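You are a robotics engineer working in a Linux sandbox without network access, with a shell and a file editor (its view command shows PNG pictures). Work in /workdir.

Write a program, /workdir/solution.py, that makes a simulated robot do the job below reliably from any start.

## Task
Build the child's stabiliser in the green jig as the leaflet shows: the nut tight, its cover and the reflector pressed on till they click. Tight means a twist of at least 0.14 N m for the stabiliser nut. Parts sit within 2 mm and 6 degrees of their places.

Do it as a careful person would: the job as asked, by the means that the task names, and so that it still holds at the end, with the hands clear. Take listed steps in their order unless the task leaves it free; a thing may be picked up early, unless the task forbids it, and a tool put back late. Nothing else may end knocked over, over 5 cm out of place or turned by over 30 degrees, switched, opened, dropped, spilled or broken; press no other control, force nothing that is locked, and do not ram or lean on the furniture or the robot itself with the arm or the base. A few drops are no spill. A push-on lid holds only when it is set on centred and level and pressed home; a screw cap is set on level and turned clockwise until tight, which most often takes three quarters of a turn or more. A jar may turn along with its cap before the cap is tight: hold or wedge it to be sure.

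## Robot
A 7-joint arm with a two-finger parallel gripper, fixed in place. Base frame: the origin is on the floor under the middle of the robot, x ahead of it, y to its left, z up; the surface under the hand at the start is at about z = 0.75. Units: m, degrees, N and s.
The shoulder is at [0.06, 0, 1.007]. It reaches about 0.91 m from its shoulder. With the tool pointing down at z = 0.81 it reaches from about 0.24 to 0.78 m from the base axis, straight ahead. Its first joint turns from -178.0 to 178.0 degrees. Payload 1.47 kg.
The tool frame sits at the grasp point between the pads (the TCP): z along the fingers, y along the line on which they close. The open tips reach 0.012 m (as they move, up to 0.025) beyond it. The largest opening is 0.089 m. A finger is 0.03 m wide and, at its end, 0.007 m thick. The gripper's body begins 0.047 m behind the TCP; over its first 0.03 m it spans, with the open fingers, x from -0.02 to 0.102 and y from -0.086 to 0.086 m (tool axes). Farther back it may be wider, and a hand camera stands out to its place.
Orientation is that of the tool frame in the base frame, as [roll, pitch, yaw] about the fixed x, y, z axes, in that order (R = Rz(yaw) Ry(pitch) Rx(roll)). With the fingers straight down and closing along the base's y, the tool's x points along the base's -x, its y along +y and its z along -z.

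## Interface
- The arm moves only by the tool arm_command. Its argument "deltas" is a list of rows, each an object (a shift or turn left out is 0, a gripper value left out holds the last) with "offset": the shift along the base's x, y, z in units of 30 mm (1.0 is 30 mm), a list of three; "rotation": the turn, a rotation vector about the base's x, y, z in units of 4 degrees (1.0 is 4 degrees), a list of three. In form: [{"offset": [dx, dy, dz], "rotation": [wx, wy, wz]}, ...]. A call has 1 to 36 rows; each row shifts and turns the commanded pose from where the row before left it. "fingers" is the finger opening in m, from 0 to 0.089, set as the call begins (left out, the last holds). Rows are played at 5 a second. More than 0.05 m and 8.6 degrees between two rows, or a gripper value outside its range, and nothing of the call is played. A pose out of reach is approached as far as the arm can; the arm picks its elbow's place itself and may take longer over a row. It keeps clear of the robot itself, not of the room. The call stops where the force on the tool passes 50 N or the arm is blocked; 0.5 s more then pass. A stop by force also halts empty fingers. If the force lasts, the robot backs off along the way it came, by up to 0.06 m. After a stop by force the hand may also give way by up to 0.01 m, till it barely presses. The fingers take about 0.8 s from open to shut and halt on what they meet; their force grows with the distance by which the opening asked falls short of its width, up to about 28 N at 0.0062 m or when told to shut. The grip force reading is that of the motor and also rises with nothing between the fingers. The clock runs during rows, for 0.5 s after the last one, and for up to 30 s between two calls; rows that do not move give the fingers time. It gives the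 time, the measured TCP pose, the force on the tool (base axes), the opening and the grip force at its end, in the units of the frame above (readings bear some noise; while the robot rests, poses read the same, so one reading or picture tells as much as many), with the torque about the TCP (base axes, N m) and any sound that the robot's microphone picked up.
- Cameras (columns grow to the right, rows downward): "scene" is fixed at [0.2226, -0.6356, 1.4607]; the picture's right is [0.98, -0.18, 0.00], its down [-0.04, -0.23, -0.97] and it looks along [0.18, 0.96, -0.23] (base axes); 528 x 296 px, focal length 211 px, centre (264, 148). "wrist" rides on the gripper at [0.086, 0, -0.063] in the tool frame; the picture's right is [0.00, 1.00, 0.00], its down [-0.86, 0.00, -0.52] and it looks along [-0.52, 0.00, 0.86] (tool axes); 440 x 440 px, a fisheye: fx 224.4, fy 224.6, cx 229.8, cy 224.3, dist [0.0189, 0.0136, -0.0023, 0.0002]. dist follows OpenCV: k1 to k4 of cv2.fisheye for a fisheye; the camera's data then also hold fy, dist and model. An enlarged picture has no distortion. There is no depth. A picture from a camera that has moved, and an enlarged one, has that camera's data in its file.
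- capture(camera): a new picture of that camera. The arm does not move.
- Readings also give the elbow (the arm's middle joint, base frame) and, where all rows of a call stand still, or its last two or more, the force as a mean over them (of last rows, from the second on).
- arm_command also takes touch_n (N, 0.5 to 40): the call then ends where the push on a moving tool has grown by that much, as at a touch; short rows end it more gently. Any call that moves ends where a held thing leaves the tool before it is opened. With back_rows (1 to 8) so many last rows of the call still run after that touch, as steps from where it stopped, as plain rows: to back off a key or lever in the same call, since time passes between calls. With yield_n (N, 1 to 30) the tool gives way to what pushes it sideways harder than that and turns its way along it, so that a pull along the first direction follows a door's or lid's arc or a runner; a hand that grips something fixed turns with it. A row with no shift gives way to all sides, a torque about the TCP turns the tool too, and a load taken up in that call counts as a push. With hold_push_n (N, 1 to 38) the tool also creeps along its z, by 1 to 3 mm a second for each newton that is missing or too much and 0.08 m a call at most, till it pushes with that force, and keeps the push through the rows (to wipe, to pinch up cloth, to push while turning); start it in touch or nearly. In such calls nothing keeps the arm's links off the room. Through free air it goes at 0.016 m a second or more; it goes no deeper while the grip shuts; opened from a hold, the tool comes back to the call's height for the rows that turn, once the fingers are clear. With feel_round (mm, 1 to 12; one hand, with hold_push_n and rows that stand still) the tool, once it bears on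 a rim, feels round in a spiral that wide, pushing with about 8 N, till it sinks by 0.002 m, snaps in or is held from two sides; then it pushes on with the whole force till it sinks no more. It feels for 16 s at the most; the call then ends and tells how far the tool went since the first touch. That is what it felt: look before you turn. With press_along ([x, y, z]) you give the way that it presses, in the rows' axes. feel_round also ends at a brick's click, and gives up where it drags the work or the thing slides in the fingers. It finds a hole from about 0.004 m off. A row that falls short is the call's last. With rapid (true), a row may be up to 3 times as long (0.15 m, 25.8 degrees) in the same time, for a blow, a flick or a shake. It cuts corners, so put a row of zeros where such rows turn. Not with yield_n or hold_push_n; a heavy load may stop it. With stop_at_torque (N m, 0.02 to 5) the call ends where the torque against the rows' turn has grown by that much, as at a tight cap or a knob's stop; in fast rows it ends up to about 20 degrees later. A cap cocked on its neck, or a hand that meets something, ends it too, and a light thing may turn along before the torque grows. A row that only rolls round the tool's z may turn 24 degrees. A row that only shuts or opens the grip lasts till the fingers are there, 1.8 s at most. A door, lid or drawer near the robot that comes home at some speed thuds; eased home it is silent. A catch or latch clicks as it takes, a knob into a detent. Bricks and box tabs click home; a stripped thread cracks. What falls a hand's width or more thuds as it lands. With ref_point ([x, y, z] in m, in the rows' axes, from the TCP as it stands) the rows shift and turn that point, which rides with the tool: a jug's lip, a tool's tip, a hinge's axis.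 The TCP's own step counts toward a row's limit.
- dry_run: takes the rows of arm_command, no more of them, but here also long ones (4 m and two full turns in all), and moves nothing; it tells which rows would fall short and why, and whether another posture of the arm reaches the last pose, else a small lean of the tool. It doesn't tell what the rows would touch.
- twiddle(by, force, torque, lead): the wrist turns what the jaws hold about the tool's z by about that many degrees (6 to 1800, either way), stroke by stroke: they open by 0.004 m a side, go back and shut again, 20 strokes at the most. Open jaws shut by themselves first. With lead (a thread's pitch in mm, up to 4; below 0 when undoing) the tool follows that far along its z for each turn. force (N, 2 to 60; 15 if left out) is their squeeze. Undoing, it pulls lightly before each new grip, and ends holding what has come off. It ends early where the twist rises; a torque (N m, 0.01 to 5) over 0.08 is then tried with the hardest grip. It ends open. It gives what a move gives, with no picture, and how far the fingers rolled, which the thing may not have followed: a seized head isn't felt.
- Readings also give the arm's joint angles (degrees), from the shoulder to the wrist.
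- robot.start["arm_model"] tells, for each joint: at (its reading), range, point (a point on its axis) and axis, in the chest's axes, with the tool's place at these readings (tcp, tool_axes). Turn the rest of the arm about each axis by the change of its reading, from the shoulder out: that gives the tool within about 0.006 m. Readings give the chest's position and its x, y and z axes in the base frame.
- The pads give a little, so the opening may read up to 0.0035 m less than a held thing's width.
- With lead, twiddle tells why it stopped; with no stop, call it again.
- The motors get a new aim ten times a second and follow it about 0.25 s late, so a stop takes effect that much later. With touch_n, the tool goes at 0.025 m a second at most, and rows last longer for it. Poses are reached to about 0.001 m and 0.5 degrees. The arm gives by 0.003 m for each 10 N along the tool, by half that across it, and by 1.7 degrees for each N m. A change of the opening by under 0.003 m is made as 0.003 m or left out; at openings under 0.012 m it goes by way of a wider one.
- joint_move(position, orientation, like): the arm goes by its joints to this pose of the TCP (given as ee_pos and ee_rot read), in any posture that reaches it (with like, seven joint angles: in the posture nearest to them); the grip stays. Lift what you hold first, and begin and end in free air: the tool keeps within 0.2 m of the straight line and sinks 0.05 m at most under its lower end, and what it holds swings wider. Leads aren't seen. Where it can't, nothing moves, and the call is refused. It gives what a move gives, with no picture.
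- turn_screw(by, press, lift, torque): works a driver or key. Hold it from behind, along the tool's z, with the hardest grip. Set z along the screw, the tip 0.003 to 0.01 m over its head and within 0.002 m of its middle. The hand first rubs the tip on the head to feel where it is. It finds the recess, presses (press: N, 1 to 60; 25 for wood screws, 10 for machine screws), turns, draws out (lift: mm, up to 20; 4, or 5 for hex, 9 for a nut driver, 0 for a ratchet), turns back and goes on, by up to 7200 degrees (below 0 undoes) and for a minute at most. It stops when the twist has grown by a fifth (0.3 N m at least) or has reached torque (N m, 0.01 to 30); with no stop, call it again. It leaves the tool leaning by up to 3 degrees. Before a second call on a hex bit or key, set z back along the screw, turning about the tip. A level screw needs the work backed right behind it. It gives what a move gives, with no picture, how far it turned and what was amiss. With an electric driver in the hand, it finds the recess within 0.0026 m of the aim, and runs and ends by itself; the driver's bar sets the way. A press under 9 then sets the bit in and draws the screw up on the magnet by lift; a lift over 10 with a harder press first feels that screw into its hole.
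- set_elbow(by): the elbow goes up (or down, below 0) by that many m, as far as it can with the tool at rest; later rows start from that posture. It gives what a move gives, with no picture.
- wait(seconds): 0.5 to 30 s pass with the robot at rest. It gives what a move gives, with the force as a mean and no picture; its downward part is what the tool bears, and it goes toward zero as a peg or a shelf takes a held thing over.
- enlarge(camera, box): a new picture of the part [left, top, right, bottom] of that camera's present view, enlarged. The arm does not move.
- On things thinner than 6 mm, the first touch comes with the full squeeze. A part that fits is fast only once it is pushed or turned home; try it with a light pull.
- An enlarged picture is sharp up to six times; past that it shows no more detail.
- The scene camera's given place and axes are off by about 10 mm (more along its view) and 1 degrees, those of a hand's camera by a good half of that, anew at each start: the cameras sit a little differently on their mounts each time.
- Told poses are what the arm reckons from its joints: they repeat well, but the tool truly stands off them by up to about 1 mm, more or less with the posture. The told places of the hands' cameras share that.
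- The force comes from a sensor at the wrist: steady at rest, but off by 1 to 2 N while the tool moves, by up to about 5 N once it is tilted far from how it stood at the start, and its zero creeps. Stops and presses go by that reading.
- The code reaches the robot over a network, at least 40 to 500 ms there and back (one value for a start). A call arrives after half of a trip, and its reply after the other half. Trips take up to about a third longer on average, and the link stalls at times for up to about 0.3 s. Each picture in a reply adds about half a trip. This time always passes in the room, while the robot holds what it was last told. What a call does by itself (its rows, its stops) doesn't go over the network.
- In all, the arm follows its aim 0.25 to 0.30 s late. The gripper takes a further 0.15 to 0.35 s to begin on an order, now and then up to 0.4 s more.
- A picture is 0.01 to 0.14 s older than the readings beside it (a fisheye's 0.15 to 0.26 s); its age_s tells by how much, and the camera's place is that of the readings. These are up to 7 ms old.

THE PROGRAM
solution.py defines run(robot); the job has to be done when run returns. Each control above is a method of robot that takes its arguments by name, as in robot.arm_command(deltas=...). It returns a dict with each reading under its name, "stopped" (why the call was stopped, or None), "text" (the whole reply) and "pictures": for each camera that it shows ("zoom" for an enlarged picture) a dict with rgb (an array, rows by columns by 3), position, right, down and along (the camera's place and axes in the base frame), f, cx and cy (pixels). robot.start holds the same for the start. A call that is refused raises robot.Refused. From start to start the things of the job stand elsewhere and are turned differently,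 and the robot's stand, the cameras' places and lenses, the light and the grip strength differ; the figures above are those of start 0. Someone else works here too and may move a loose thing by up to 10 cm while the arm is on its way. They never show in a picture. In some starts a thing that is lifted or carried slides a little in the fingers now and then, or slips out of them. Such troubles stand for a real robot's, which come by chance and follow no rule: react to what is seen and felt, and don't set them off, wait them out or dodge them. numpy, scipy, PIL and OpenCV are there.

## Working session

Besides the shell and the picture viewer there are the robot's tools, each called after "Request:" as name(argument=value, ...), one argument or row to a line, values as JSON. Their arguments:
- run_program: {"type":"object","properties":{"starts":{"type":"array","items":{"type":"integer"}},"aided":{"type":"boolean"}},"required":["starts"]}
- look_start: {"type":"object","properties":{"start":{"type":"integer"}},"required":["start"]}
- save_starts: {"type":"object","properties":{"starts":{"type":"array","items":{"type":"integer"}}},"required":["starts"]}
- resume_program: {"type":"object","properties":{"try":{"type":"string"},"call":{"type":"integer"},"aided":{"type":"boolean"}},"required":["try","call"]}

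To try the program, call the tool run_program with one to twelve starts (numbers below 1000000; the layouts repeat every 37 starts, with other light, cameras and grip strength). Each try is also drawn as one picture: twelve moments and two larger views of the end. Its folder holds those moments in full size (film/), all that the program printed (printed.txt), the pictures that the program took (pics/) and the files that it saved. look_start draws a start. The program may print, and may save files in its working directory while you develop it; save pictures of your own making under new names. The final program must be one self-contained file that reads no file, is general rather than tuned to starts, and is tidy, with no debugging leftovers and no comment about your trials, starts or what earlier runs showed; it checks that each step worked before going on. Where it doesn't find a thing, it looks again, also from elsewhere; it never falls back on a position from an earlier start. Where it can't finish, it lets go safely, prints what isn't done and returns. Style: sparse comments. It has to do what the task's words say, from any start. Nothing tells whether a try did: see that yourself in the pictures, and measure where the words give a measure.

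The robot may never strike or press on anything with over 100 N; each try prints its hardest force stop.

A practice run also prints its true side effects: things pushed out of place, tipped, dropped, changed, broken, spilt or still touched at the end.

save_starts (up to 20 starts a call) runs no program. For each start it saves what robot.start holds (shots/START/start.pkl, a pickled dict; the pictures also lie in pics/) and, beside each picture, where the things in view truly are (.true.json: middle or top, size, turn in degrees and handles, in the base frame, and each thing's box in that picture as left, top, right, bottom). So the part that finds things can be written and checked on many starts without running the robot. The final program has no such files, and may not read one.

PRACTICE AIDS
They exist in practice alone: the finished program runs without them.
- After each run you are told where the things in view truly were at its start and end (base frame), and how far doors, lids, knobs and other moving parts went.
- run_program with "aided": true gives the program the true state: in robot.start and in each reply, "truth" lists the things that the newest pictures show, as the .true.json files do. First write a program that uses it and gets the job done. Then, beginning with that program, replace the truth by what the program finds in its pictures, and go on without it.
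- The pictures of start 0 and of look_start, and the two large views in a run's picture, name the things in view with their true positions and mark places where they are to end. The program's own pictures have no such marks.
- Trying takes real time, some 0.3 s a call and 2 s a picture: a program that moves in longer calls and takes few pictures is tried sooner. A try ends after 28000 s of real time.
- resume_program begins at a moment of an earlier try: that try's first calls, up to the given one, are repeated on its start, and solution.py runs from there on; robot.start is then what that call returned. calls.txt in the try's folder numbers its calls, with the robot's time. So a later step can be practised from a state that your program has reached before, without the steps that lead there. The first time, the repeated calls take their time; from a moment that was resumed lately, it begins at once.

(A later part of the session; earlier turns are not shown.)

```bash
cd /workdir && cat src/d_site.py src/e_find.py
```

```text
# ---------------------------------------------------------------- the workplace

class Site:
    """What stands where, and how the hand gets round it."""

    def __init__(self, robot):
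        self.arm = Arm(robot)
        self.camera = Camera(self.arm)
        self.level = 750.0
        self.jig = self.leaflet = self.bench_tint = None
        self.loose = []
        self.built = []
        self.stands = []
        self.clutter = self.bulk = np.zeros((0, 3))

    # -- keeping clear

    def screens(self):
        """What may hide a loose part."""
        boxes = [box.at(part.frame) for part in self.built if part.kind is not WHEEL for box in part.kind.boxes]
        return [SHEET.at(self.leaflet * SHEET_SLOPE), POST.at(self.jig)] + boxes

    def obstacles(self, without=(), give=0.0):
        """Points on everything; the leaflet may be taken to give way by a shift."""
        points = [self.leaflet(LEAFLET_POINTS) + give, self.jig(JIG_POINTS), self.bulk] + [box.skin() for box in self.stands]
        return np.vstack(points + [part.points() for part in self.loose + self.built if part not in without])

    def clearance(self, tool, gap, points, load=()):
        """The least distance, up to 25, from the hand and what it holds to the points and the bench."""
        boxes = hand_boxes(round(gap))
        middles, halves = np.array([box.middle for box in boxes]), np.array([box.half for box in boxes])
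        heights = tool(middles)[:, 2] - halves @ np.abs(tool.R[2]) - self.level
        heights[:4] += 10
        least = min(25, heights.min(), norm(points - self.arm.wrist_point(tool)).min(initial=200) - 65)
        local = tool.local(points)
        near = local[(np.abs(local - (23, 0, -138)) < (105, 105, 185)).all(1)]
        least = box_distance(near[:, None], middles, halves).min(initial=least)
        for box in load:
            height = tool(box.frame(box.middle))[2] - box.half @ np.abs(tool.R[2] @ box.frame.R) - self.level
            least = min(height, box.distance(local).min(initial=least))
        return least

    def route(self, goal, load=()):
        """A way to the goal that rises only where something is in the way; a load is carried low."""
        arm, points, step = self.arm, np.vstack([self.obstacles(), self.clutter]), 20 if load else 26
        ends = [arm.tool, goal]
        room = [self.clearance(end, arm.gap, points, load) - 1.5 for end in ends]

        def free(pose):
            need = [r + 0.2 * norm((pose.p - end.p)[:2]) + 0.3 * norm(turn_of(pose.R @ end.R.T)) for r, end in zip(room, ends)]
            if min(norm((pose.p - end.p)[:2]) for end in ends) < 1:
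                need = [n - np.clip(r - 2, 0, 14) for n, r in zip(need, room)]
            return (arm.reaches(pose, 10) or min(norm((pose.p - end.p)[:2]) for end in ends) < 30) \
                and self.clearance(pose, arm.gap, points, load) > min(14, *need)

        def lifted(pose, z):
            return pose if any(pose is end and z == end.p[2] for end in ends) else arm.pulled_in(pose.moved(UP * (z - pose.p[2])))

        def lowest(pose):
            floor = min(end.p[2] for end in ends) if load and pose not in ends else pose.p[2]
            return next((z for z in np.arange(floor, self.level + 450, 7) if pose in ends or free(lifted(pose, z))), np.inf)

        ways = []
        for front in (np.inf, 0, -50):
            stops = [ends[0]] + [end.moved(self.jig.R[:, 1] * (front - self.jig.local(end.p)[1]))
                                 for end in ends if self.jig.local(end.p)[1] > front + 10] + [goal]
            track = [ends[0]] + [pose for a, b in zip(stops, stops[1:]) for pose in arm.between(a, b, step)]
            heights, k = np.array([lowest(pose) for pose in track]), np.arange(len(track))
            heights = (heights - 1.5 * step * np.maximum(np.abs(k - k[:, None]) - 1, 0)).max(1)
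            for extra in (0, 15, 40, 80) if np.isfinite(heights).all() else ():
                stops = [ends[0]] + [lifted(pose, z + extra) for pose, z in zip(track, heights)] + [goal]
                way = [pose for a, b in zip(stops, stops[1:]) for pose in arm.between(a, b, step + 1, 8.3)]
                if all(free(pose) for pose in way):
                    ways.append((heights.max() + extra + 4 * len(way), way))
                    break
        if not ways:
            raise Trouble("there is no free way for the hand")
        return min(ways, key=lambda way: way[0])[1]

    def go(self, goal, load=()):
        arm = self.arm
        if not load and arm.tangled():
            arm.shift(UP * max(5, self.level + 330 - arm.tool.p[2]))
            self.swing_over(self.jig(0, -60, 0))
        if not arm.follow(self.route(goal, load)) or norm(arm.tool.p - goal.p) + norm(turn_of(arm.tool.R @ goal.R.T)) > 8:
            raise Trouble("the move ended early")

    def viewpoint(self, point, height, aside=(0, 0, 0)):
        """A pose from which the camera looks down on the point."""
        arm, mount, points = self.arm, self.camera.mount, self.obstacles()
        inward = (arm.shoulder - point) * (1, 1, 0)
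        options = []
        for pull, roll, tilt in product(range(0, 281, 35), range(-135, 136, 30), (0, 15, 30)):
            eye = point + UP * height + aside + inward / norm(inward) * pull
            R = tool_frame(eye, bearing(-inward) - roll, tilt).R
            tool = Frame(eye - R @ mount.p, R)
            sight = tool.R.T @ (point - eye)
            off_best = np.degrees(np.arccos(sight @ turn(0, -16, 0)[:, 2] / norm(sight)))
            if off_best < 32 and arm.reaches(tool):
                options.append((pull + 3 * off_best + 0.3 * abs(arm.wrist_roll(tool) - arm.wrist_roll(arm.tool)), len(options), eye, tool))
        for screens in (self.screens(), self.screens()[:1]):
            for _, _, eye, tool in sorted(options):
                if not any(box.hides(eye, point, 8) for box in screens) and self.clearance(tool, OPEN, points) > 20:
                    return tool
        raise Trouble("there is no place to look from")

    # -- finding the jig

    def find_jig(self):
        arm, camera = self.arm, self.camera
        arm.shift(UP * max(5, self.level + 370 - arm.tool.p[2]), fingers=OPEN / 1000)
        first = np.clip(bearing(arm.tool.p - arm.shoulder), -60, 60)
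        headings = sorted(np.arange(-100, 101, 40), key=lambda h: abs(h - first))
        for heading in [first] + headings:
            self.swing_over(upright(arm.shoulder, heading)(420, 0, 0))
            plate = spot_jig(camera.wide(), self.level)
            if plate is None:
                continue
            self.swing_over(plate.p)
            wide = camera.wide()
            plate = spot_jig(wide, self.level)
            if plate is None:
                continue
            view = camera.close(plate.p, 125)
            ways = [search(view, jig_shape, spins(plate * upright((-63 * side, 0, 0), 90 - 90 * side), range(-4, 5)), grid_of(12, 1))
                    for side in (1, -1)]
            sockets = [fit([view], socket_shape, way, (3, 3, 5, 0, 0, 2), (2, 1))[1] for way in ways]
            self.jig = fit([view], jig_shape, ways[int(np.argmax(sockets))], (3, 3, 5, 0, 0, 2), (2, 1))[0]
            if max(sockets) > 0.5:
                self.read_bench(wide)
                self.find_leaflet(wide)
                return
        raise Trouble("the jig was not found")

    def swing_over(self, point):
        out = point - self.arm.shoulder
        spot = upright((*self.arm.shoulder[:2], self.level + 360), bearing(out))(np.clip(np.hypot(*out[:2]) - 60, 340, 520), 0, 0)
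        self.arm.swing_to(tool_frame(spot, bearing(out), 20))
        self.arm.rest()

    def read_bench(self, view):
        strip = ground(self.jig(0, -60, 0), self.jig.yaw, 180, 25, 5)
        self.bench_tint = np.median(np.array(tints(view.sample(view.smooth, view.project(strip))))[:, view.shows(strip)], axis=1)

    def find_leaflet(self, view):
        self.leaflet = spot_leaflet(view, self.leaflet or self.jig * upright((60, 120, 0)), self.bench_tint, 130, 27)
        if self.leaflet is None:
            raise Trouble("the leaflet was not found")

    def calibrate(self):
        """Finds the jig's place and the camera's mount error together, from views all round."""
        views, points = [], self.obstacles()
        stations = [(60, 10, (30, -50, 210), 125), (120, 0, (0, -30, 160), 70), (180, 28, (10, 0, 170), 70),
                    (180, 0, (0, 0, 135), 60), (180, -18, (20, -10, 200), 125), (235, 0, (0, -10, 140), 60),
                    (-50, 0, (-20, -30, 170), 70), (0, 20, (-40, -30, 170), 70)]
        poses = [(tool_frame(self.jig(place), self.jig.yaw + yaw, tilt), radius) for yaw, tilt, place, radius in stations]
        for tool, radius in sorted(poses, key=lambda pose: self.arm.wrist_roll(pose[0])):
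            if self.arm.reaches(tool) and self.clearance(tool, OPEN, points) > 22:
                self.go(tool)
                views.append(self.camera.close(self.jig(radius - 55, 0, 12), radius))
        if len(views) < 4:
            raise Trouble("too few views of the jig")
        seen = []
        for view in views:
            way = search(view, jig_shape, spins(self.jig, range(-2, 3)), grid_of(20, 0.8))
            seen.append(fit([view], jig_shape, way, (3, 3, 6, 1, 1, 2), (2.5, 1.2, 0.6))[0])

        def unpack(x):
            return (self.jig.moved(x[:3]) * upright((0, 0, 0), x[3]), Frame(x[4:7], turn(*x[7:])))

        x = np.zeros(10)
        for reach in (1.0, 0.6, 0.4, 0.3):
            pairs = [match(view, jig_shape, way, reach) for view, way in zip(views, seen)]

            def misses(x):
                jig, error = unpack(x)
                return np.concatenate([softened(miss(jig, view.told * error), reach) * weight
                                       for view, (miss, weight) in zip(views, pairs)] + [x[4:7] / 20, x[7:] / 3])

            x = least_squares(misses, x, method="lm").x
            jig, error = unpack(x)
            for view in views:
                view.eye = view.told * error
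            seen = [fit([view], jig_shape, jig, (0.4, 0.4, 0.4, 0, 0, 0), (0.6,))[0] for view in views]
        self.jig, self.camera.error, self.level = jig, error, jig.p[2]
        self.leaflet = self.leaflet.moved(UP * (self.level - self.leaflet.p[2]))
        if np.median([norm(way.p - jig.p) for way in seen]) > 0.8:
            raise Trouble("the views of the jig do not agree")


# ---------------------------------------------------------------- finding the parts

STATIONS = [(-380, 40), (-270, 190), (-250, 10), (-110, -10), (30, -30), (170, -30), (300, -10), (380, 150)]
STANDS = {WASHER: PEG_BOARD, LEG: LEG_REST}
STAND_HEIGHT = 20.0
BENCH_FRONT = -125.0


class Finder(Site):
    def __init__(self, robot):
        super().__init__(robot)
        self.last_seen = {}
        self.bare = np.zeros((0, 4))
        self.looks = 0

    def on_ground(self, points):
        """The points put down on the bench or on what stands there."""
        points = points * (1, 1, 0) + UP * self.level
        wheels = [Box((-48, 48), (-48, 48), (0, 21), part.frame) for part in self.built if part.kind is WHEEL]
        for box in [PLATE.at(self.jig)] + wheels:
            top = points * (1, 1, 0) + UP * box.frame(0, 0, box.span[2, 1])[2]
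            points = np.where(box.distance(top - UP)[..., None] < 0, top, points)
        return points

    def on_stand(self, part):
        return part.kind in STANDS and part.frame.lean < 8 and abs(part.frame.p[2] - self.level - STAND_HEIGHT) < 4 \
            and PLATE.at(self.jig).distance(part.frame.p) > 25

    def note(self, part):
        self.loose.append(part)
        if self.on_stand(part):
            self.stands += [box.at(part.frame) for box in STANDS[part.kind]]

    def forget(self, part):
        self.loose.remove(part)
        self.last_seen[part.kind] = part.middle

    def known(self):
        """Points on the parts whose places are known, of the wheel only on its tyre."""
        return np.vstack([np.zeros((0, 3))] + [part.frame(part.kind.body[(part.kind is not WHEEL) | (norm(part.kind.body[:, :2]) > 50)])
                                               for part in self.loose + self.built])

    def sight(self, view):
        return Sight(view, self.bench_tint, self.screens())

    def look_from(self, point, height, aside, radius):
        """A picture of the point from above and a shift aside, or None where the hand cannot get."""
        try:
            self.go(self.viewpoint(point, height, aside))
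        except Trouble:
            return None
        return self.camera.close(point, radius)

    def look_round(self, point, radius):
        """Pictures of the point from three sides."""
        self.looks += 1
        asides = [upright((0, 0, 0), self.jig.yaw + 120 * k + 50 * self.looks)(70, 0, 0) for k in range(3)]
        return [view for view in (self.look_from(point, 160, aside, radius) for aside in asides) if view]

    def look_at(self, part, margin=9):
        return self.camera.close(part.middle, part.kind.size * 1.1 + margin)

    def survey(self, wanted):
        """Looks over the whole bench and lists the loose parts that stand as they are meant to."""
        self.arm.fingers(OPEN)
        views = []
        for station in sorted(STATIONS, reverse=self.jig.local(self.arm.tool.p)[0] > 30):
            views.append(self.look_from(self.jig(*station, 0), 330, np.zeros(3), 175))
            if station[0] == 30 and views[-1]:
                self.find_leaflet(self.camera.wide())
        sights = [self.sight(view) for view in views if view]
        if len(sights) < 4:
            raise Trouble("too few views of the bench")
        self.loose = []
        for kind in dict.fromkeys(wanted):
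            self.detect(sights, kind, wanted.count(kind))
        self.map_bench(sights)

    def detect(self, sights, kind, count):
        spots = ground(self.jig(0, 90, 0), self.jig.yaw, 540, 215, 3 if kind.size > 40 else 1.5)
        found = [(score * (1 if rest is RESTS[kind][0] else 0.8), frame)
                 for rest in RESTS[kind] for score, frame in spot_parts(sights, rest, self.on_ground(spots))]
        if kind in STANDS:
            found += spot_parts(sights, RESTS[kind][0], spots + UP * STAND_HEIGHT)
        for _, frame in sorted(found, key=lambda find: -find[0]):
            part = Part(kind, frame)
            alike = [other for other in self.loose + self.built if other.kind is kind]
            if count and all(norm((part.middle - other.middle)[:2]) > 20 for other in alike):
                self.note(part)
                count -= 1

    def map_bench(self, sights):
        """Notes how wide the bench is bare at each spot, and what else lies about; big things count as tall."""
        step, self.bulk = 3.0, np.zeros((0, 3))
        known, spots = self.obstacles(), ground(self.jig(0, 90, 0), self.jig.yaw, 540, 215, step)

        def shows_bench(points):
            return np.max([np.prod(sight.read("bench", points), 0) for sight in sights], 0) > 0.5

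        def apart(points, others):
            return cKDTree(others[:, :2]).query(points[..., :2])[0]

        bare = cv2.medianBlur(shows_bench(spots).astype(np.uint8), 3)
        under_parts = apart(spots, np.vstack([self.jig.p] + [part.points() for part in self.loose])) < 10
        self.bare = np.dstack([spots, cv2.distanceTransform(bare | under_parts, cv2.DIST_L2, 5) * step])[::3, ::3].reshape(-1, 4)
        clutter, bulk = [], [self.bulk]
        for sight in sights:
            strange = sight.view.sample(sight.beside(known, 10) * sight.maps["no bench"].astype(np.float32), sight.view.project(spots)) > 0.5
            strange &= self.jig.local(spots)[..., 1] > BENCH_FRONT + 30
            _, patches, stats, _ = cv2.connectedComponentsWithStats(cv2.morphologyEx(strange.astype(np.uint8), cv2.MORPH_OPEN, np.ones((4, 4))))
            clutter.append(((patches > 0) & (bare == 0))[::2, ::2])
            big = spots[::2, ::2][((patches > 0) & (stats[patches, 4] * step ** 2 > 2500))[::2, ::2]]
            for height in (20, 50, 80) if len(big) else ():
                points = big + (sight.view.eye.p - big) * height / (sight.view.eye.p[2] - self.level)
                bulk.append(points[~shows_bench(points[None])[0]])
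        self.clutter = spots[::2, ::2][np.any(clutter, 0)] + UP * 12
        self.bulk = np.unique(np.round(np.vstack(bulk) / 6), axis=0) * 6

    def free_spots(self, kind):
        """Bare spots well away from other things, the assembly and the bench's edge; the roomy and near ones first."""
        spots, local = self.bare[:, :3], self.jig.local(self.bare[:, :3])
        room = np.minimum(self.bare[:, 3], cKDTree(self.obstacles()[:, :2]).query(spots[:, :2])[0]) - min(kind.size, 45)
        away = norm((spots - self.arm.shoulder)[:, :2])
        cost = norm(spots - self.arm.tool.p) - 12 * np.minimum(room, 45) + 4 * np.maximum(-40 - local[:, 1], 0)
        cost[(room < 5) | (local[:, 1] < BENCH_FRONT + 50) | (norm(local[:, :2]) < 100 + kind.size) | (away < 330) | (away > 640)] = np.inf
        chosen = []
        while len(chosen) < 6 and np.isfinite(cost.min()):
            chosen.append(spots[cost.argmin()])
            cost[norm(spots - chosen[-1]) < 45] = np.inf
        return chosen

    def seek(self, kind):
        """Looks for a part however it lies, first where it was last seen and then all over the bench."""
        self.arm.fingers(OPEN)
        near = self.last_seen.get(kind, self.jig.p) * (1, 1, 0) + UP * self.level
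        stations = sorted((self.jig(*station, 0) for station in STATIONS), key=lambda station: norm(station - near))
        for places in ([near] * 3 + stations, [near] * 3 + stations[::-1]):
            tried = []
            for place in places:
                self.looks += 1
                view = self.look_from(place, 330, upright((0, 0, 0), 137 * self.looks)(70, 0, 0), 175)
                spots = blobs(self.sight(view), kind, self.known(), self.level + 8) if view else ()
                for spot in sorted(spots, key=lambda spot: norm(spot - near)):
                    if self.jig.local(spot)[1] > BENCH_FRONT - 10 and norm((spot - self.arm.shoulder)[:2]) < 900 \
                            and norm(spot - near) < (160 if place is near else 1000) and all(norm(spot - other) > 20 for other in tried):
                        tried.append(spot)
                        part = self.locate(kind, self.on_ground(spot))
                        if part:
                            self.note(part)
                            return part
        raise Lost(f"the {kind.name} is nowhere to be seen")

    def locate(self, kind, spot):
        sights = [self.sight(view) for view in self.look_round(spot + UP * 10, kind.size * 1.2 + 30)]
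        if len(sights) < 2:
            return None
        frame, support = find_pose(sights, kind, spot, self.known(), self.screens(), self.level)
        return Part(kind, frame, fallen=True) if support > 0.35 else None

    def measure(self, part):
        """Takes a close look at a loose part, to find how it rests and where exactly; gives the picture."""
        kind, screens = part.kind, self.screens()
        self.go(self.viewpoint(part.middle + UP * 5, 170))
        view = self.look_at(part, 18)
        if part.fallen:
            if part.frame.lean < 10 and kind is not LEG and abs(part.frame.p[2] - self.on_ground(part.frame.p)[2]) < 3:
                part.frame = upright(self.on_ground(part.frame.p), part.frame.yaw)
            frame = search(view, kind.shape, [part.frame], grid_of(3, 0.3), screens)
            part.frame, _ = fit([view], kind.shape, frame, (2, 2, 0.3, 0, 0, 3 * bool(kind.period)), boxes=screens)
            return view
        spots = ground(part.middle, 0, 16 + kind.size / 3, 16 + kind.size / 3, 1.0)
        spots = spots * (1, 1, 0) + UP * (self.level + STAND_HEIGHT) if self.on_stand(part) else self.on_ground(spots)
        sight, fits = self.sight(view), []
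        for rest in RESTS[kind]:
            for score, frame in spot_parts([sight], rest, spots)[:1] + [(0, part.frame)] * (rest is RESTS[kind][0]):
                round_, turned = frame.lean < 1 and not kind.period, len(rest.headings) > 1 or frame.lean > 1
                angles = (0,) if round_ else np.arange(-9, 9.1, 1.0) if turned else range(0, 60, 4)
                frame = search(view, kind.shape, spins(frame, angles, frame(kind.middle)), grid_of(5, 0.3), screens)
                frame, support = fit([view], kind.shape, frame, (2, 2, 0.3, 0, 0, 0 if round_ else 3), boxes=screens)
                fits.append((support + score / 3 + 0.05 * (frame.lean < 1), support, frame))
        _, support, frame = max(fits, key=lambda f: f[0])
        if support < (0.4 if kind is LEG else 0.55):
            self.forget(part)
            raise Trouble(f"the {kind.name} is not where it seemed to be")
        part.frame = frame
        return view
```

```bash
cd /workdir && cat src/f_hand.py
```

```text
# ---------------------------------------------------------------- picking and placing

TILTS = (0, 10, -10, 20, -20, 30, 38, 45, 52, 60)


def pad_depth(up, room, across):
    """How deep the fingertips may go past a point with that much room under it, in the tool's axes."""
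    return (room - 15 * abs(up[0]) - across * up[0]) / -up[2]


def tilt_of(up):
    return np.degrees(np.arctan2(up[0], -up[2]))


class Hand(Finder):
    def __init__(self, robot):
        super().__init__(robot)
        self.held = self.grip = None
        self.best_support = 0.0

    def grips(self, part):
        """The tool frames from which the fingers can close on the part, with their merits."""
        kind, axis, point = part.kind, part.frame.R[:, 2], part.frame(part.kind.grip)
        height = point[2] - self.on_ground(point)[2]
        flats = kind is NUT and not 12 < part.frame.lean < 168
        yaws = (part.frame.yaw + 180,) if kind is LEG else part.frame.yaw + np.arange(0, 360, 15) if flats else \
            bearing(axis) + vec(0, 180) if 12 < part.frame.lean < 168 else range(0, 360, 10)
        for yaw, tilt in product(yaws, TILTS):
            R = tool_frame(point, yaw, tilt).R
            own_tilt = tilt_of(axis @ R)
            merit = -abs(own_tilt) / 2 - abs(tilt) / 10 - flats * abs(wrap(yaw - part.frame.yaw - 30, 60)) / 2
            merit -= abs(self.arm.wrist_roll(Frame(point, R)) + 60) / 50
            for across in (0, 5, -5, 9, -9, 12, -12):
                depth = min(14, pad_depth(R[2], height - min(1.5, height / 5), across))
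                if abs(own_tilt) < 62:
                    depth = min(depth, pad_depth(axis @ R, kind.grip[2] - kind.low, across))
                if depth > 1.8:
                    tool = Frame(point - R @ vec(across, 0, tip_depth(kind.width) - depth), R)
                    yield merit + 3 * min(depth, 15 - abs(across), 6) + depth / 4 - abs(across) / 4, tool

    def plan_pick(self, part, more=np.zeros((0, 3)), give=0.0):
        """The best tool frame and opening to take the part with, and the room that the hand then has.
        Where it is hemmed in, the hand stands aside and one closing finger sweeps it to the middle."""
        arm, width = self.arm, part.kind.width
        points, own = np.vstack([self.obstacles([part], give), more]), part.points()
        points, clutter = (p[norm(p - part.middle) < 420] for p in (points, self.clutter))
        sides = (0,) if self.on_stand(part) else (0, 9, -9, 18, -18, 27, -27)
        options = [(merit + spare / 2 - abs(side) / 2 - 8 * (side != 0), tool, side, width + spare + 2 * abs(side))
                   for merit, tool in self.grips(part) if arm.stretch(tool) < 650 for side in sides for spare in (14, 7)]
        best, plan = -np.inf, None
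        for merit, tool, side, gap in sorted(options, key=lambda option: -option[0]):
            if merit + 34 <= best:
                break
            tool, need, room = tool.moved(tool.R[:, 1] * side), max(1, (best - merit - 10) / 3), 8
            if gap > OPEN or not arm.reaches(tool):
                continue
            for up, opening in [(0, gap), (0, width), (0, (gap + width) / 2)] + list(product((15, 35, 60, 90), (gap, width))):
                room = min(room, self.clearance(arm.pulled_in(tool.moved(UP * up)), opening, points))
                if room <= need:
                    break
            else:
                merit += 3 * room + 2 * min(self.clearance(tool, gap, clutter), 5)
                if merit > best and arm.reaches(tool.moved(UP * 40)) and self.clearance(tool.moved(UP * 4), gap, own) > 1:
                    best, plan = merit, (tool, gap, room)
        return plan

    def lower(self, goal, touch=4):
        """Goes gently to the goal; tells whether it got there untouched."""
        near = goal.moved(UP * 4)
        if self.arm.tool.p[2] > near.p[2] + 2 and not self.arm.move(near, step=4.0, touch_n=touch):
            return False
        return self.arm.move(goal, step=1.5, touch_n=touch)

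    def pick(self, part):
        kind, arm = part.kind, self.arm
        above = self.measure(part)
        aside = (self.leaflet(0, 80, 0) - part.middle) * (1, 1, 0)
        plan = self.plan_pick(part) or self.plan_pick(part, give=10 * aside / norm(aside))
        if plan is None:
            self.forget(part)
            raise Trouble(f"the hand cannot get at the {kind.name}")
        tool, gap, _ = plan
        arm.fingers(gap)
        self.go(tool.moved(UP * (part.points()[:, 2].max() - part.frame(kind.grip)[2] + 28)))
        self.forget(part)
        seen = self.pinpoint(part, above)
        tool = upright(seen(kind.grip), wrap(seen.yaw - part.frame.yaw) * bool(kind.period)) * tool.moved(-part.frame(kind.grip))
        part.frame = seen
        thin = seen(kind.grip)[2] - self.on_ground(seen(kind.grip))[2] < 4
        if not self.lower(tool.moved(-UP * 3 * thin), 5):
            if arm.tool.p[2] > tool.p[2] + 2.5:
                raise Trouble(f"the fingers met something beside the {kind.name}")
            arm.shift(UP * (0.2 if thin else 1.0))
        grip = arm.tool.inverse() * part.frame
        arm.fingers(0)
        self.held, self.grip, self.best_support = part, grip.moved(-grip(kind.grip) * (0, 1, 0)), 0.0
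        self.check_grip()
        if part.frame.lean < 45:
            self.regauge(5.0 if part.fallen and part.frame.lean > 1 else 0.3)
        on_bolt = self.built and norm((part.frame.p - self.jig.p)[:2]) < 12
        arm.shift(UP * max(20, self.level + 90 - part.frame.p[2] if on_bolt else 0), step=5)
        self.check_grip()

    def pinpoint(self, part, above):
        """The part's frame from the earlier picture and one taken just before the grip."""
        kind, view, screens = part.kind, self.look_at(part, 14), self.screens()
        slack = vec(2, 2, 0.7, 0, 0, 3 * bool(kind.period or part.frame.lean > 12)) + vec(0, 0, 0.5, 1, 1, 0) * (kind is LEG)
        frame, _ = fit([above, view], kind.shape, part.frame, slack, boxes=screens)
        if fit([view], kind.shape, frame, slack / 10, (0.4,), screens)[1] > (0.3 if part.frame.lean > 45 else 0.55):
            return frame
        ray = (part.middle - above.eye.p) / norm(part.middle - above.eye.p)
        frame = search(view, kind.shape, [part.frame], np.arange(-16, 12, 0.3)[:, None] * ray, screens)
        frame, _ = fit([above, view], kind.shape, frame, slack + (0, 0, 3, 4, 4, 0), (1.5, 1.0, 0.5, 0.3), screens)
        if fit([view], kind.shape, frame, slack / 10, (0.4,), screens)[1] < (0.3 if part.fallen else 0.45):
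            raise Trouble(f"the {kind.name} is no longer where it was")
        return frame

    def holds(self):
        return abs(self.arm.gap - self.held.kind.width) < 4

    def check_grip(self):
        if not self.holds():
            raise Trouble(f"the {self.held.kind.name} is not in the fingers")

    def regauge(self, tilt_slack=0.3):
        """Finds how the part now sits in the fingers."""
        self.check_grip()
        part, kind = self.held, self.held.kind
        part.frame = self.arm.tool * self.grip
        view = self.camera.close(part.frame(25, 0, 4), 46) if kind is LEG else self.look_at(part)
        was, y = view.tool * self.grip, view.tool.R[:, 1]
        axis = np.cross(np.cross(y, was.R[:, 2]), y)
        was = spins(was, (np.degrees(np.arcsin(was.R[:, 2] @ y)),), was(kind.grip), np.cross(y, axis) / norm(axis))[0]
        axis = was.R[:, 2]
        axes, spin = np.c_[np.cross(y, axis), y, axis], 3 * (kind in (BOLT, NUT, LEG))
        starts = spins(was, range(0, 60, 4) if kind.period == 60 else (0,), axis=axis)
        frame = search(view, kind.shape, starts, grid_of(1.5, 0.3, *axes.T[:2]))
        frame, support = fit([view], kind.shape, frame, (1.5, 0.5, 0.15, 0, tilt_slack, spin * (kind is not LEG)), axes=axes)
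        if support < max(0.62, 0.8 * self.best_support):
            ray = (was(kind.grip) - view.eye.p) / norm(was(kind.grip) - view.eye.p)
            shifts = np.array([ray * a + np.cross(y, ray) * b for a in range(-12, 19, 2) for b in np.arange(-16, 16, 0.3)])
            slid = search(view, kind.shape, spins(was, range(-40, 41, 4), was(kind.grip), y), shifts)
            slid, slid_support = fit([view], kind.shape, slid, (3, 0.5, 3, 0, 4, spin), axes=axes)
            if slid_support > support + 0.12:
                frame, support = slid, slid_support
        self.best_support = max(self.best_support, support)
        if support < max(0.35, 0.68 * self.best_support):
            raise Trouble(f"the {kind.name} sits badly in the fingers")
        part.frame, self.grip = frame, view.tool.inverse() * frame

    def tool_for(self, frame):
        return frame * self.grip.inverse()

    def best_of(self, frames, lifts):
        """Of these places for the held part, the one that suits the hand best, or None."""
        arm, points, options = self.arm, self.obstacles(), []
        for frame in frames:
            tools = [self.tool_for(frame.moved(UP * up)) for up in lifts]
            if all(arm.reaches(tool) for tool in tools):
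                room = [self.clearance(tool, arm.gap + 9, points) for tool in tools]
                if min(room) > -0.5:
                    side = abs(wrap(tool_angles(tools[0])[0] - self.jig.yaw - 180))
                    options.append((np.minimum(room, 12).sum() - side / 40, len(options), frame))
        return max(options)[2] if options else None

    def load(self):
        return [box.at(self.grip) for box in self.held.kind.boxes]

    def carry(self, frame):
        self.go(self.tool_for(frame), self.load())

    def release(self):
        """Opens the fingers and gives the part that they held."""
        part, self.held = self.held, None
        part.frame, part.fallen = self.arm.tool * self.grip, False
        self.last_seen[part.kind] = part.middle
        self.arm.fingers(max(self.arm.gap, part.kind.width) + 9)
        return part

    def plan_rest(self):
        """A free place for the held part, as upright as the hand allows, or else lying so that it is easily stood up."""
        kind, points = self.held.kind, np.vstack([self.obstacles(), self.clutter])
        spots, axis = self.free_spots(kind), self.grip.R[1] * np.sign(tilt_of(self.grip.R[:, 2]))
        leans = [0, 5, 10, 15] + [25, 35] * int(kind.size < kind.width) + list(range(90, 181, 10))

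        def handy(frame):
            tool = tool_frame(frame(kind.grip) + UP * 20, bearing(frame.R[:, 2]) + 180, 55)
            return self.arm.reaches(tool, -5) and self.clearance(tool.moved(UP * 10), OPEN / 2, points) > 8

        for lean, spot in product(leans, spots):
            R = turn(*axis * lean)
            frame = Frame(spot - R @ kind.middle * (1, 1, 0) - UP * (kind.body @ R[2]).min(), R)
            frames = [frame for frame in spins(frame, range(0, 360, 15), spot)
                      if (lean != 90 or handy(frame))
                      and self.jig.local(frame(kind.body))[:, 1].min() > BENCH_FRONT + 15
                      and min(box.at(frame).distance(points).min() for box in kind.boxes) > 4]
            frame = self.best_of(frames, (0, 30))
            if frame:
                return frame
        raise Lost(f"the {kind.name} cannot be put down")

    def put_down(self):
        frame = self.plan_rest()
        self.carry(frame.moved(UP * 18))
        self.lower(self.tool_for(frame.moved(-UP * 15)), 3)
        part = self.release()
        self.arm.rest()
        self.arm.shift(UP * 45, step=10)
        if frame.lean < 12:
            self.note(Part(part.kind, upright(frame.p, frame.yaw)))
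```

```bash
cd /workdir && cat src/g_job.py dev.py; cat lg.sh sub.py
```

```text
# ---------------------------------------------------------------- the job

# Each part's foot is lowered from the entry, where it meets the assembly, to where it stops; it ends at its seat.
Step = namedtuple("Step", "name kind x entry stop seat")
STEPS = [Step("bolt", BOLT, 0, 18, 12.5, 12.5),
         Step("first washer", WASHER, 0, 77, 21, 18.4),
         Step("bush", BUSH, 0, 77, 20.9, 20.9),
         Step("wheel", WHEEL, 0, 77, 20.9, 20.9),
         Step("second washer", WASHER, 0, 77, 57, 55),
         Step("leg", LEG, 0, 77, 57.5, 57.5),
         Step("third washer", WASHER, 0, 77, 64, 61.5),
         Step("nut", NUT, 0, 77, 73.5, 64.3),
         Step("cover", COVER, 0, 77, 66.5, 64.5),
         Step("reflector", REFLECTOR, REFLECTOR_HOLE, 61.5, 58.5, 56.5)]
TIGHT = 0.2
ATTEMPTS = 14


class Job(Hand):
    def __init__(self, robot):
        super().__init__(robot)
        self.todo = list(STEPS)
        self.placed = None
        self.clicks = 0

    def build(self):
        self.persist(self.find_way_about, "finding the jig and the parts", 3)
        while self.todo:
            self.placed, self.clicks = None, self.arm.clicks
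            self.persist(self.mount, self.todo[0].name, ATTEMPTS)
            self.todo.pop(0)

    def persist(self, action, name, attempts):
        for _ in range(attempts):
            try:
                return action()
            except Trouble as trouble:
                print(f"{name}: {trouble}")
                self.arm.rest()
        raise Lost(f"{name}: too many attempts")

    def wanted(self):
        return [step.kind for step in self.todo]

    def find_way_about(self):
        self.find_jig()
        self.calibrate()
        self.survey(self.wanted())

    def mount(self):
        step = self.todo[0]
        self.free_hand()
        if not self.placed:
            self.check_assembly(step)
        if not self.placed:
            self.find_missing()
            self.clear_way()
            self.fetch(step.kind)
            self.insert(step)
        if step.kind is NUT:
            self.tighten(step)
        if step.kind in (COVER, REFLECTOR):
            self.press_home(step)

    def free_hand(self):
        """Brings the hand up and empty, whatever went wrong before."""
        if self.held and not self.holds():
            self.release()
        if self.clearance(self.arm.tool, self.arm.gap, self.obstacles(), self.load() if self.held else ()) < 10:
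            on_axis = norm((self.arm.tool.p - self.jig.p)[:2]) < 70
            self.arm.shift(UP * max(20, self.level + (135 if on_axis else 80) - self.arm.tool.p[2]), step=8)
        if self.held:
            self.put_down()

    def find_missing(self):
        for kind in self.wanted():
            if sum(part.kind is kind for part in self.loose) < self.wanted().count(kind):
                expected = self.last_seen.get(kind)
                part = self.seek(kind)
                if self.on_stand(part) and expected is not None and norm(part.middle - expected) > 15:
                    self.survey(self.wanted())

    def seat(self, step, height):
        return self.jig * Frame((step.x, 0, height))

    def clear_way(self):
        """Moves aside the parts that the wheel and the leg would cover or hem in."""
        coming = [Part(step.kind, self.seat(step, step.seat)) for step in self.todo if step.kind in (WHEEL, LEG)]
        if len(coming) < 2:
            return
        points = np.vstack([part.points() for part in coming])
        for part in [part for part in self.loose if part.kind not in (BOLT, BUSH, WHEEL, LEG, self.todo[0].kind)]:
            away = norm((part.middle - self.jig.p)[:2])
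            if away < 130 and not self.on_stand(part):
                plan = self.plan_pick(part, points) if away > 62 + part.kind.size else None
                if plan is None or plan[2] < 3:
                    self.pick(part)
                    self.put_down()
        self.find_missing()

    def fetch(self, kind):
        """Takes up a part of this kind, after standing it up if it lies."""
        for _ in range(4):
            parts = [part for part in self.loose if part.kind is kind]
            self.pick(min(parts, key=lambda part: (self.on_stand(part), norm(part.middle - self.arm.shoulder))))
            if self.held.frame.lean < 45:
                return
            self.put_down()
            self.find_missing()
        raise Trouble(f"the {kind.name} does not stay upright")

    def height(self):
        return (self.arm.tool * self.grip).p[2] - self.level

    def plan_seat(self, step):
        frames = spins(self.seat(step, step.stop), range(0, 360, step.kind.period or 10))
        seat = self.best_of(frames, (2, step.entry - step.stop + 2, step.entry - step.stop + 20))
        if seat is None:
            raise Trouble(f"the {step.kind.name} needs another grip")
        return seat

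    def insert(self, step):
        kind, arm, rise = step.kind, self.arm, step.entry - step.stop
        self.carry(self.plan_seat(step).moved(UP * (rise + 15)))
        self.regauge()
        seat = self.plan_seat(step)
        self.carry(seat.moved(UP * (rise + 15)))
        self.lower(self.tool_for(seat.moved(UP * (rise + 2.5))))
        self.regauge()
        arm.move(self.tool_for(seat.moved(UP * (rise + 2))), step=1.5, touch_n=4)
        deepest = step.stop if kind is WASHER else step.stop - 4
        for feel in (3, 0):
            self.check_grip()
            arm.shift(UP * (deepest - self.height()), step=1.5, touch_n=4)
            self.check_grip()
            if self.height() < step.stop + min(4, 0.6 * rise):
                break
            if not feel:
                raise Trouble(f"the {kind.name} does not go on")
            arm.play(still(8), hold_push_n=8, feel_round=feel, press_along=[0, 0, -1])
        if kind in (COVER, REFLECTOR) and arm.clicks == self.clicks:
            arm.shift(-UP * 14, step=1.0, touch_n=30)
        self.release()
        arm.shift(UP * (rise + 30))
        self.confirm(step, [self.camera.close(seat(kind.middle), kind.size * 1.1 + 12)])
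        if not self.placed:
            raise Trouble(f"the {kind.name} is not seen on its seat")

    def find_on_axis(self, step, views, top):
        """The part's frame where it sits on its axis, from its seat up to the top height, and the share of it found."""
        kind, post = step.kind, [POST.at(self.jig)]
        frames = spins(self.seat(step, step.seat), range(0, 60, 4) if kind.period == 60 else range(-3, 4) if kind is LEG else (0,))
        shifts = np.array([shift + UP * z for z in np.arange(-2, top - step.seat, 0.3) for shift in grid_of(0.5, 0.5)])
        frame = rank(views, kind.shape, frames, shifts, post)[0]
        return fit(views, kind.shape, frame, (0.5, 0.5, 1, 0.5, 0.5, 1.0 * bool(kind.period)), boxes=post)

    def confirm(self, step, views, bar=0.45):
        """Counts the part as placed if the views show it on its seat."""
        frame, support = self.find_on_axis(step, views, step.stop + 3)
        if support > bar and frame.p[2] - self.level < step.stop + (4.5 if len(views) == 1 else 3):
            self.placed = Part(step.kind, frame)
            self.built.append(self.placed)

    def check_assembly(self, step):
        """A part that left the fingers over its seat may have fallen into place, or hang on the bolt."""
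        kind, seat = step.kind, Part(step.kind, self.seat(step, step.seat))
        missing = sum(part.kind is kind for part in self.loose) < self.wanted().count(kind)
        if not missing or kind not in self.last_seen or norm((self.last_seen[kind] - seat.middle)[:2]) > 30:
            return
        self.arm.fingers(OPEN)
        views = self.look_round(seat.middle + UP * (step.entry - step.seat) / 2, kind.size * 1.1 + 40)
        if len(views) < 2:
            raise Trouble("the assembly cannot be looked at")
        self.confirm(step, views, 0.66)
        if not self.placed:
            leaning = [spun for lean in (0, 6, 12, 20, 30) for spun in spins(seat.frame * Frame((0, 0, 0), turn(0, lean, 0)), range(0, 360, 360 // (lean // 2 + 1)))]
            shifts = np.array([shift + UP * z for z in np.arange(step.stop - step.seat + 2, step.entry - step.seat + 3, 1.0) for shift in grid_of(3, 1)])
            frame = rank(views, kind.shape, leaning, shifts, blur=0.6)[0]
            frame, support = fit(views, kind.shape, frame, (2, 2, 2, 5, 5, 20 * bool(kind.period)), (1.5, 1.0, 0.5, 0.3))
            if support > 0.66 and frame.p[2] - self.level > step.stop + 1.5:
                self.note(Part(kind, frame, fallen=True))

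    def tool_over(self, point, gap, yaws):
        """An upright tool with its fingertips at the point, turned the way that leaves it most room."""
        points = self.obstacles([self.placed])
        tools = [tool_frame(point + UP * tip_depth(gap), yaw) for yaw in yaws]
        tools = [tool for tool in tools if self.arm.reaches(tool) and abs(self.arm.wrist_roll(tool)) < 120]
        if not tools:
            raise Trouble("the hand cannot reach over the assembly")
        return max(tools, key=lambda tool: min(self.clearance(tool.moved(UP * 10), gap + 9, points), 12)
                   - abs(wrap(tool_angles(tool)[0] - self.jig.yaw - 180)) / 40)

    def look_again(self, step):
        """Measures the placed part anew, from where the hand is or else from all round."""
        part = self.placed
        frame, support = self.find_on_axis(step, [self.look_at(part, 14)], step.stop + 4)
        if support < 0.45:
            frame, support = self.find_on_axis(step, self.look_round(part.middle, part.kind.size + 30) or [self.look_at(part)], step.stop + 4)
        if support < 0.45:
            self.built.remove(part)
            self.placed, self.last_seen[part.kind] = None, part.middle
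            raise Trouble(f"the {part.kind.name} has left its seat")
        part.frame = frame
        return frame.p[2] - self.level

    def tighten(self, step):
        arm, nut = self.arm, self.placed
        for _ in range(6):
            tool = self.tool_over(nut.frame(0, 0, NUT.low), NUT.width, nut.frame.yaw + np.arange(30, 360, 60))
            arm.fingers(NUT.width + 9)
            self.go(tool.moved(UP * 25))
            self.lower(tool)
            stopped = arm.twiddle(by=1800, force=15, torque=TIGHT, lead=1.5)["stopped"] or ""
            height = self.look_again(step)
            if "torque asked" in stopped:
                if height < step.seat + 3.5:
                    return
                self.lower(self.tool_over(nut.frame(0, 0, NUT.low), NUT.width, [tool_angles(arm.tool)[0]]))
                arm.twiddle(by=-180, force=30, lead=-1.5)
                self.look_again(step)
        raise Trouble("the nut is not tight")

    def press_home(self, step):
        """Presses the part from above with the shut fingers, unless it has clicked and sits home."""
        arm, part = self.arm, self.placed
        if arm.clicks > self.clicks and part.frame.p[2] - self.level < step.seat + 1.5:
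            return
        tool = self.tool_over(part.frame(0, 0, part.kind.body[:, 2].max()), 0, self.jig.yaw + np.arange(0, 360, 30))
        self.go(tool.moved(UP * 25))
        arm.fingers(0)
        self.lower(tool.moved(-UP * 5))
        arm.shift(-UP * 18, step=1.0, touch_n=34)
        arm.shift(UP * 35)
        arm.fingers(part.kind.width + 9)
        if self.look_again(step) > step.seat + (2 if arm.clicks > self.clicks else 0.8):
            raise Trouble(f"the {part.kind.name} did not click home")

    def stand_clear(self):
        """Lets go of anything still held, on whatever is under it, and lifts the hand away."""
        arm = self.arm
        arm.rest()
        if self.held:
            arm.shift(UP * min(-1, self.level + 20 - arm.tool.p[2]), step=4, touch_n=3)
            self.release()
        arm.move(arm.pulled_in(arm.tool.moved(UP * max(20, self.level + 220 - arm.tool.p[2]))), step=15)


def run(robot):
    job = Job(robot)
    try:
        job.build()
        print("The stabiliser is built.")
    except (Lost, robot.Refused) as reason:
        print(f"Not done: {', '.join(step.name for step in job.todo)} ({reason})")
    job.stand_clear()

import pickle,time
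np.set_printoptions(precision=1,suppress=True,linewidth=190)
_log=open('log.txt','w')
def log(*a): print(*a,file=_log,flush=True)
_fit=fit; _n=[0]
def _draw(view,pts,img):
    for p in view.project(pts):
        if np.isfinite(p).all() and abs(p).max()<5000: cv2.circle(img,(int(round(p[0]*8)),int(round(p[1]*8))),6,(255,0,0),-1,cv2.LINE_AA,3)
def dump(v): return dict(rgb=v.rgb,told=(v.told.p,v.told.R),eye=(v.eye.p,v.eye.R),tool=(v.tool.p,v.tool.R),gap=v.gap,focal=v.focal,centre=v.centre,dist=v.dist)
import sys
def fit(views,shape,frame,*a,**k):
    F,s=_fit(views,shape,frame,*a,**k)
    if shape not in (jig_shape,sheet_shape,socket_shape) and sys._getframe(1).f_code.co_name!='<genexpr>':
        v=views[-1]; img=v.rgb.copy(); _draw(v,F(v.outline(shape,F)[::2,:3]),img); _n[0]+=1
        who=sys._getframe(1).f_code.co_name
        cv2.imwrite(f'o{_n[0]:03d}_{shape.__self__.name}_{who}_{int(s*100)}.jpg',img[...,::-1])
        pickle.dump((dump(v),(frame.p,frame.R),(F.p,F.R)),open(f'v{_n[0]:03d}.pkl','wb'))
        log(f'     o{_n[0]:03d} {who} {shape.__self__.name} {s:.2f}',JOB[0].jig.local(F.p),f'lean {F.lean:.0f} moved',JOB[0].arm.tool.R.T@(F.p-frame.p))
    return F,s
JOB=[None]
def _extra(r):
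    known=('time','ee_pos','ee_rot','wrist_force','mean force','ft_torque','finger_gap','grasp_force','joint angles','elbow','chest position','chest axes','text','pictures','truth','stopped','stops so far')
    return {k:v for k,v in r.items() if k not in known and 'joints allow' not in k and 'stopped in' not in k}
_play=Arm.play
def play(s,steps,**k):
    ok=_play(s,steps,**k); j=JOB[0]
    if j and j.jig and ('touch_n' in k or 'feel_round' in k) and (not ok or 'feel_round' in k or k['touch_n']>10):
        log('      push',k.get('touch_n','feel'),'foot' if j.held else 'tip',j.jig.local((s.tool*j.grip).p if j.held else s.tool(0,0,tip_depth(s.gap))),'F',s.force,'gap',round(s.gap,1))
    return ok
Arm.play=play
_read=Arm.read
def read(s,r):
    x=_extra(r); st=r.get('stopped') or ''
    if hasattr(s,'reply') and (x or (st and 'changed by as much' not in st)): log('      reply',r['time'],st[:110],str(x).replace('out of reach, approached as far as the arm can','OOR')[:90],np.round(r['joint angles']) if 'reach' in str(x) else '')
    return _read(s,r)
Arm.read=read
def _wrap(cls,name,after=None):
    f=getattr(cls,name)
    def g(s,*a,**k):
        JOB[0]=s; t=time.process_time()
        if not after: log(f'[{s.arm.reply["time"]:.0f}s] {name}',*[getattr(x,'name',None) or x.kind.name for x in a])
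        try: r=f(s,*a,**k)
        except (Trouble,Lost) as e: log('  TROUBLE in',name,e); raise
        if after: log(f'  {name} cpu {time.process_time()-t:.1f}',after(s,r,*a))
        return r
    setattr(cls,name,g)
for _m in ('insert','pick','put_down','seek','press_home'): _wrap(Job,_m)
_wrap(Job,'calibrate',lambda s,r:(s.jig.p,round(s.jig.yaw,1)))
_wrap(Job,'survey',lambda s,r,*a:' '.join(p.kind.name[:4]+str(s.jig.local(p.frame.p).round().astype(int).tolist()).replace(' ','')+(f'^{p.frame.lean:.0f}' if p.frame.lean>1 else '') for p in s.loose)+f' clutter {len(s.clutter)} bulk {len(s.bulk)}')
_wrap(Job,'plan_pick',lambda s,r,p,*a:p.kind.name+' '+(f'angles {np.round(tool_angles(r[0]))} gap {r[1]} room {r[2]:.1f} pad {r[0].local(p.frame(p.kind.grip))}' if r else 'None'))
_sight=Finder.map_bench
def map_bench(s,sights):
    pickle.dump(dict(views=[dump(x.view) for x in sights],jig=(s.jig.p,s.jig.R),leaflet=(s.leaflet.p,s.leaflet.R),tint=s.bench_tint,built=[(p.kind.name,p.frame.p,p.frame.R) for p in s.built]),open(f'survey{_n[0]}.pkl','wb'))
    return _sight(s,sights)
Finder.map_bench=map_bench
NAMES={'stabiliser axle bolt':'bolt','stabiliser washer':'washer','brass wheel bush':'bush','pink stabiliser wheel':'wheel','white stabiliser leg':'leg','stabiliser nut':'nut','black nut cover':'cover','round orange reflector':'reflector'}
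TRUTH=[[]]
_init=Arm.__init__
def _arm_init(s,robot):
    en=robot.enlarge
    def enlarge(**k):
        r=en(**k); TRUTH[0]=r.get('truth') or []; return r
    robot.enlarge=enlarge; _init(s,robot)
Arm.__init__=_arm_init
def _true(s,part):
    t=[x for x in TRUTH[0] if NAMES.get(x['name'])==part.kind.name]
    if not t: return ''
    x=min(t,key=lambda x:norm(vec(*x['centre'])*1e3-part.middle))
    return f"true-est {vec(*x['centre'])*1e3-part.middle} tilt {x['tilt']} est {part.frame.lean:.0f}"
_wrap(Job,'measure',lambda s,r,p:_true(s,p))
_wrap(Job,'regauge',lambda s,r,*a:_true(s,s.held)+f' gap {s.arm.gap:.1f}')

_fp=find_pose
def find_pose(sights,kind,guess,known,boxes,level):
    F,sup=_fp(sights,kind,guess,known,boxes,level); j=JOB[0]; _n[0]+=1; ims=[]
    for x in sights:
        img=x.view.rgb.copy()
        if F: _draw(x.view,F(x.view.outline(kind.outline,F)[::2,:3]),img)
        ims.append(img)
    cv2.imwrite(f'o{_n[0]:03d}_{kind.name}_locate_{int(sup*100)}.jpg',np.hstack(ims)[...,::-1])
    pickle.dump(dict(views=[dump(x.view) for x in sights],kind=kind.name,guess=guess,known=known,boxes=[(b.span,b.frame.p,b.frame.R) for b in boxes],level=level,tint=j.bench_tint,truth=TRUTH[0]),open(f'l{_n[0]:03d}.pkl','wb'))
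    log(f'     o{_n[0]:03d} LOCATE {kind.name} guess',j.jig.local(guess),f'{sup:.2f}',*((j.jig.local(F(kind.middle)),_true(j,Part(kind,F)) or f'lean {F.lean:.0f}') if F else ()))
    return F,sup
_wrap(Job,'plan_rest',lambda s,r:f'{s.jig.local(r.p)} lean {r.lean:.0f} tool {np.round(tool_angles(s.tool_for(r)))}')
_sc=Job.stand_clear
def stand_clear(s):
    _sc(s)
    if s.jig:
        try:
            s.arm.fingers(OPEN); s.go(s.viewpoint(s.jig(30,0,60),120,s.jig.R@vec(0,-130,0))); cv2.imwrite('end.jpg',s.camera.close(s.jig(40,0,55),110).rgb[...,::-1])
            log('END',s.arm.clicks,*[f"{NAMES[x['name']]}{s.jig.local(vec(*x['centre'])*1e3).round(1).tolist()}" for x in TRUTH[0] if x['name'] in NAMES])
        except Trouble: pass
Job.stand_clear=stand_clear

_tg=Arm.tangled
def tangled(s):
    t=_tg(s); d=s.joints[4:]-s.wrist_angles(s.tool)
    if t or abs(d[2])>25: log('      POSTURE',t,s.joints.round(),s.wrist_angles(s.tool).round())
    return t
Arm.tangled=tangled
#!/bin/bash
grep -vE "^     o[0-9]+ (pinpoint|measure|regauge) .* (0\.[6-9][0-9]|1\.00) |regauge cpu|measure cpu|pick (bolt|washer|bush|wheel|leg|nut|cover|refl)" runs/$1/log.txt | sed 's/  */ /g; s/\[ /[/g; s/ \]/]/g' | cut -c1-${2:-130}
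def sub(p,*pairs):
    s=open(p).read()
    for a,b in pairs:
        assert s.count(a)==1,(p,a,s.count(a))
        s=s.replace(a,b)
    open(p,'w').write(s)
```

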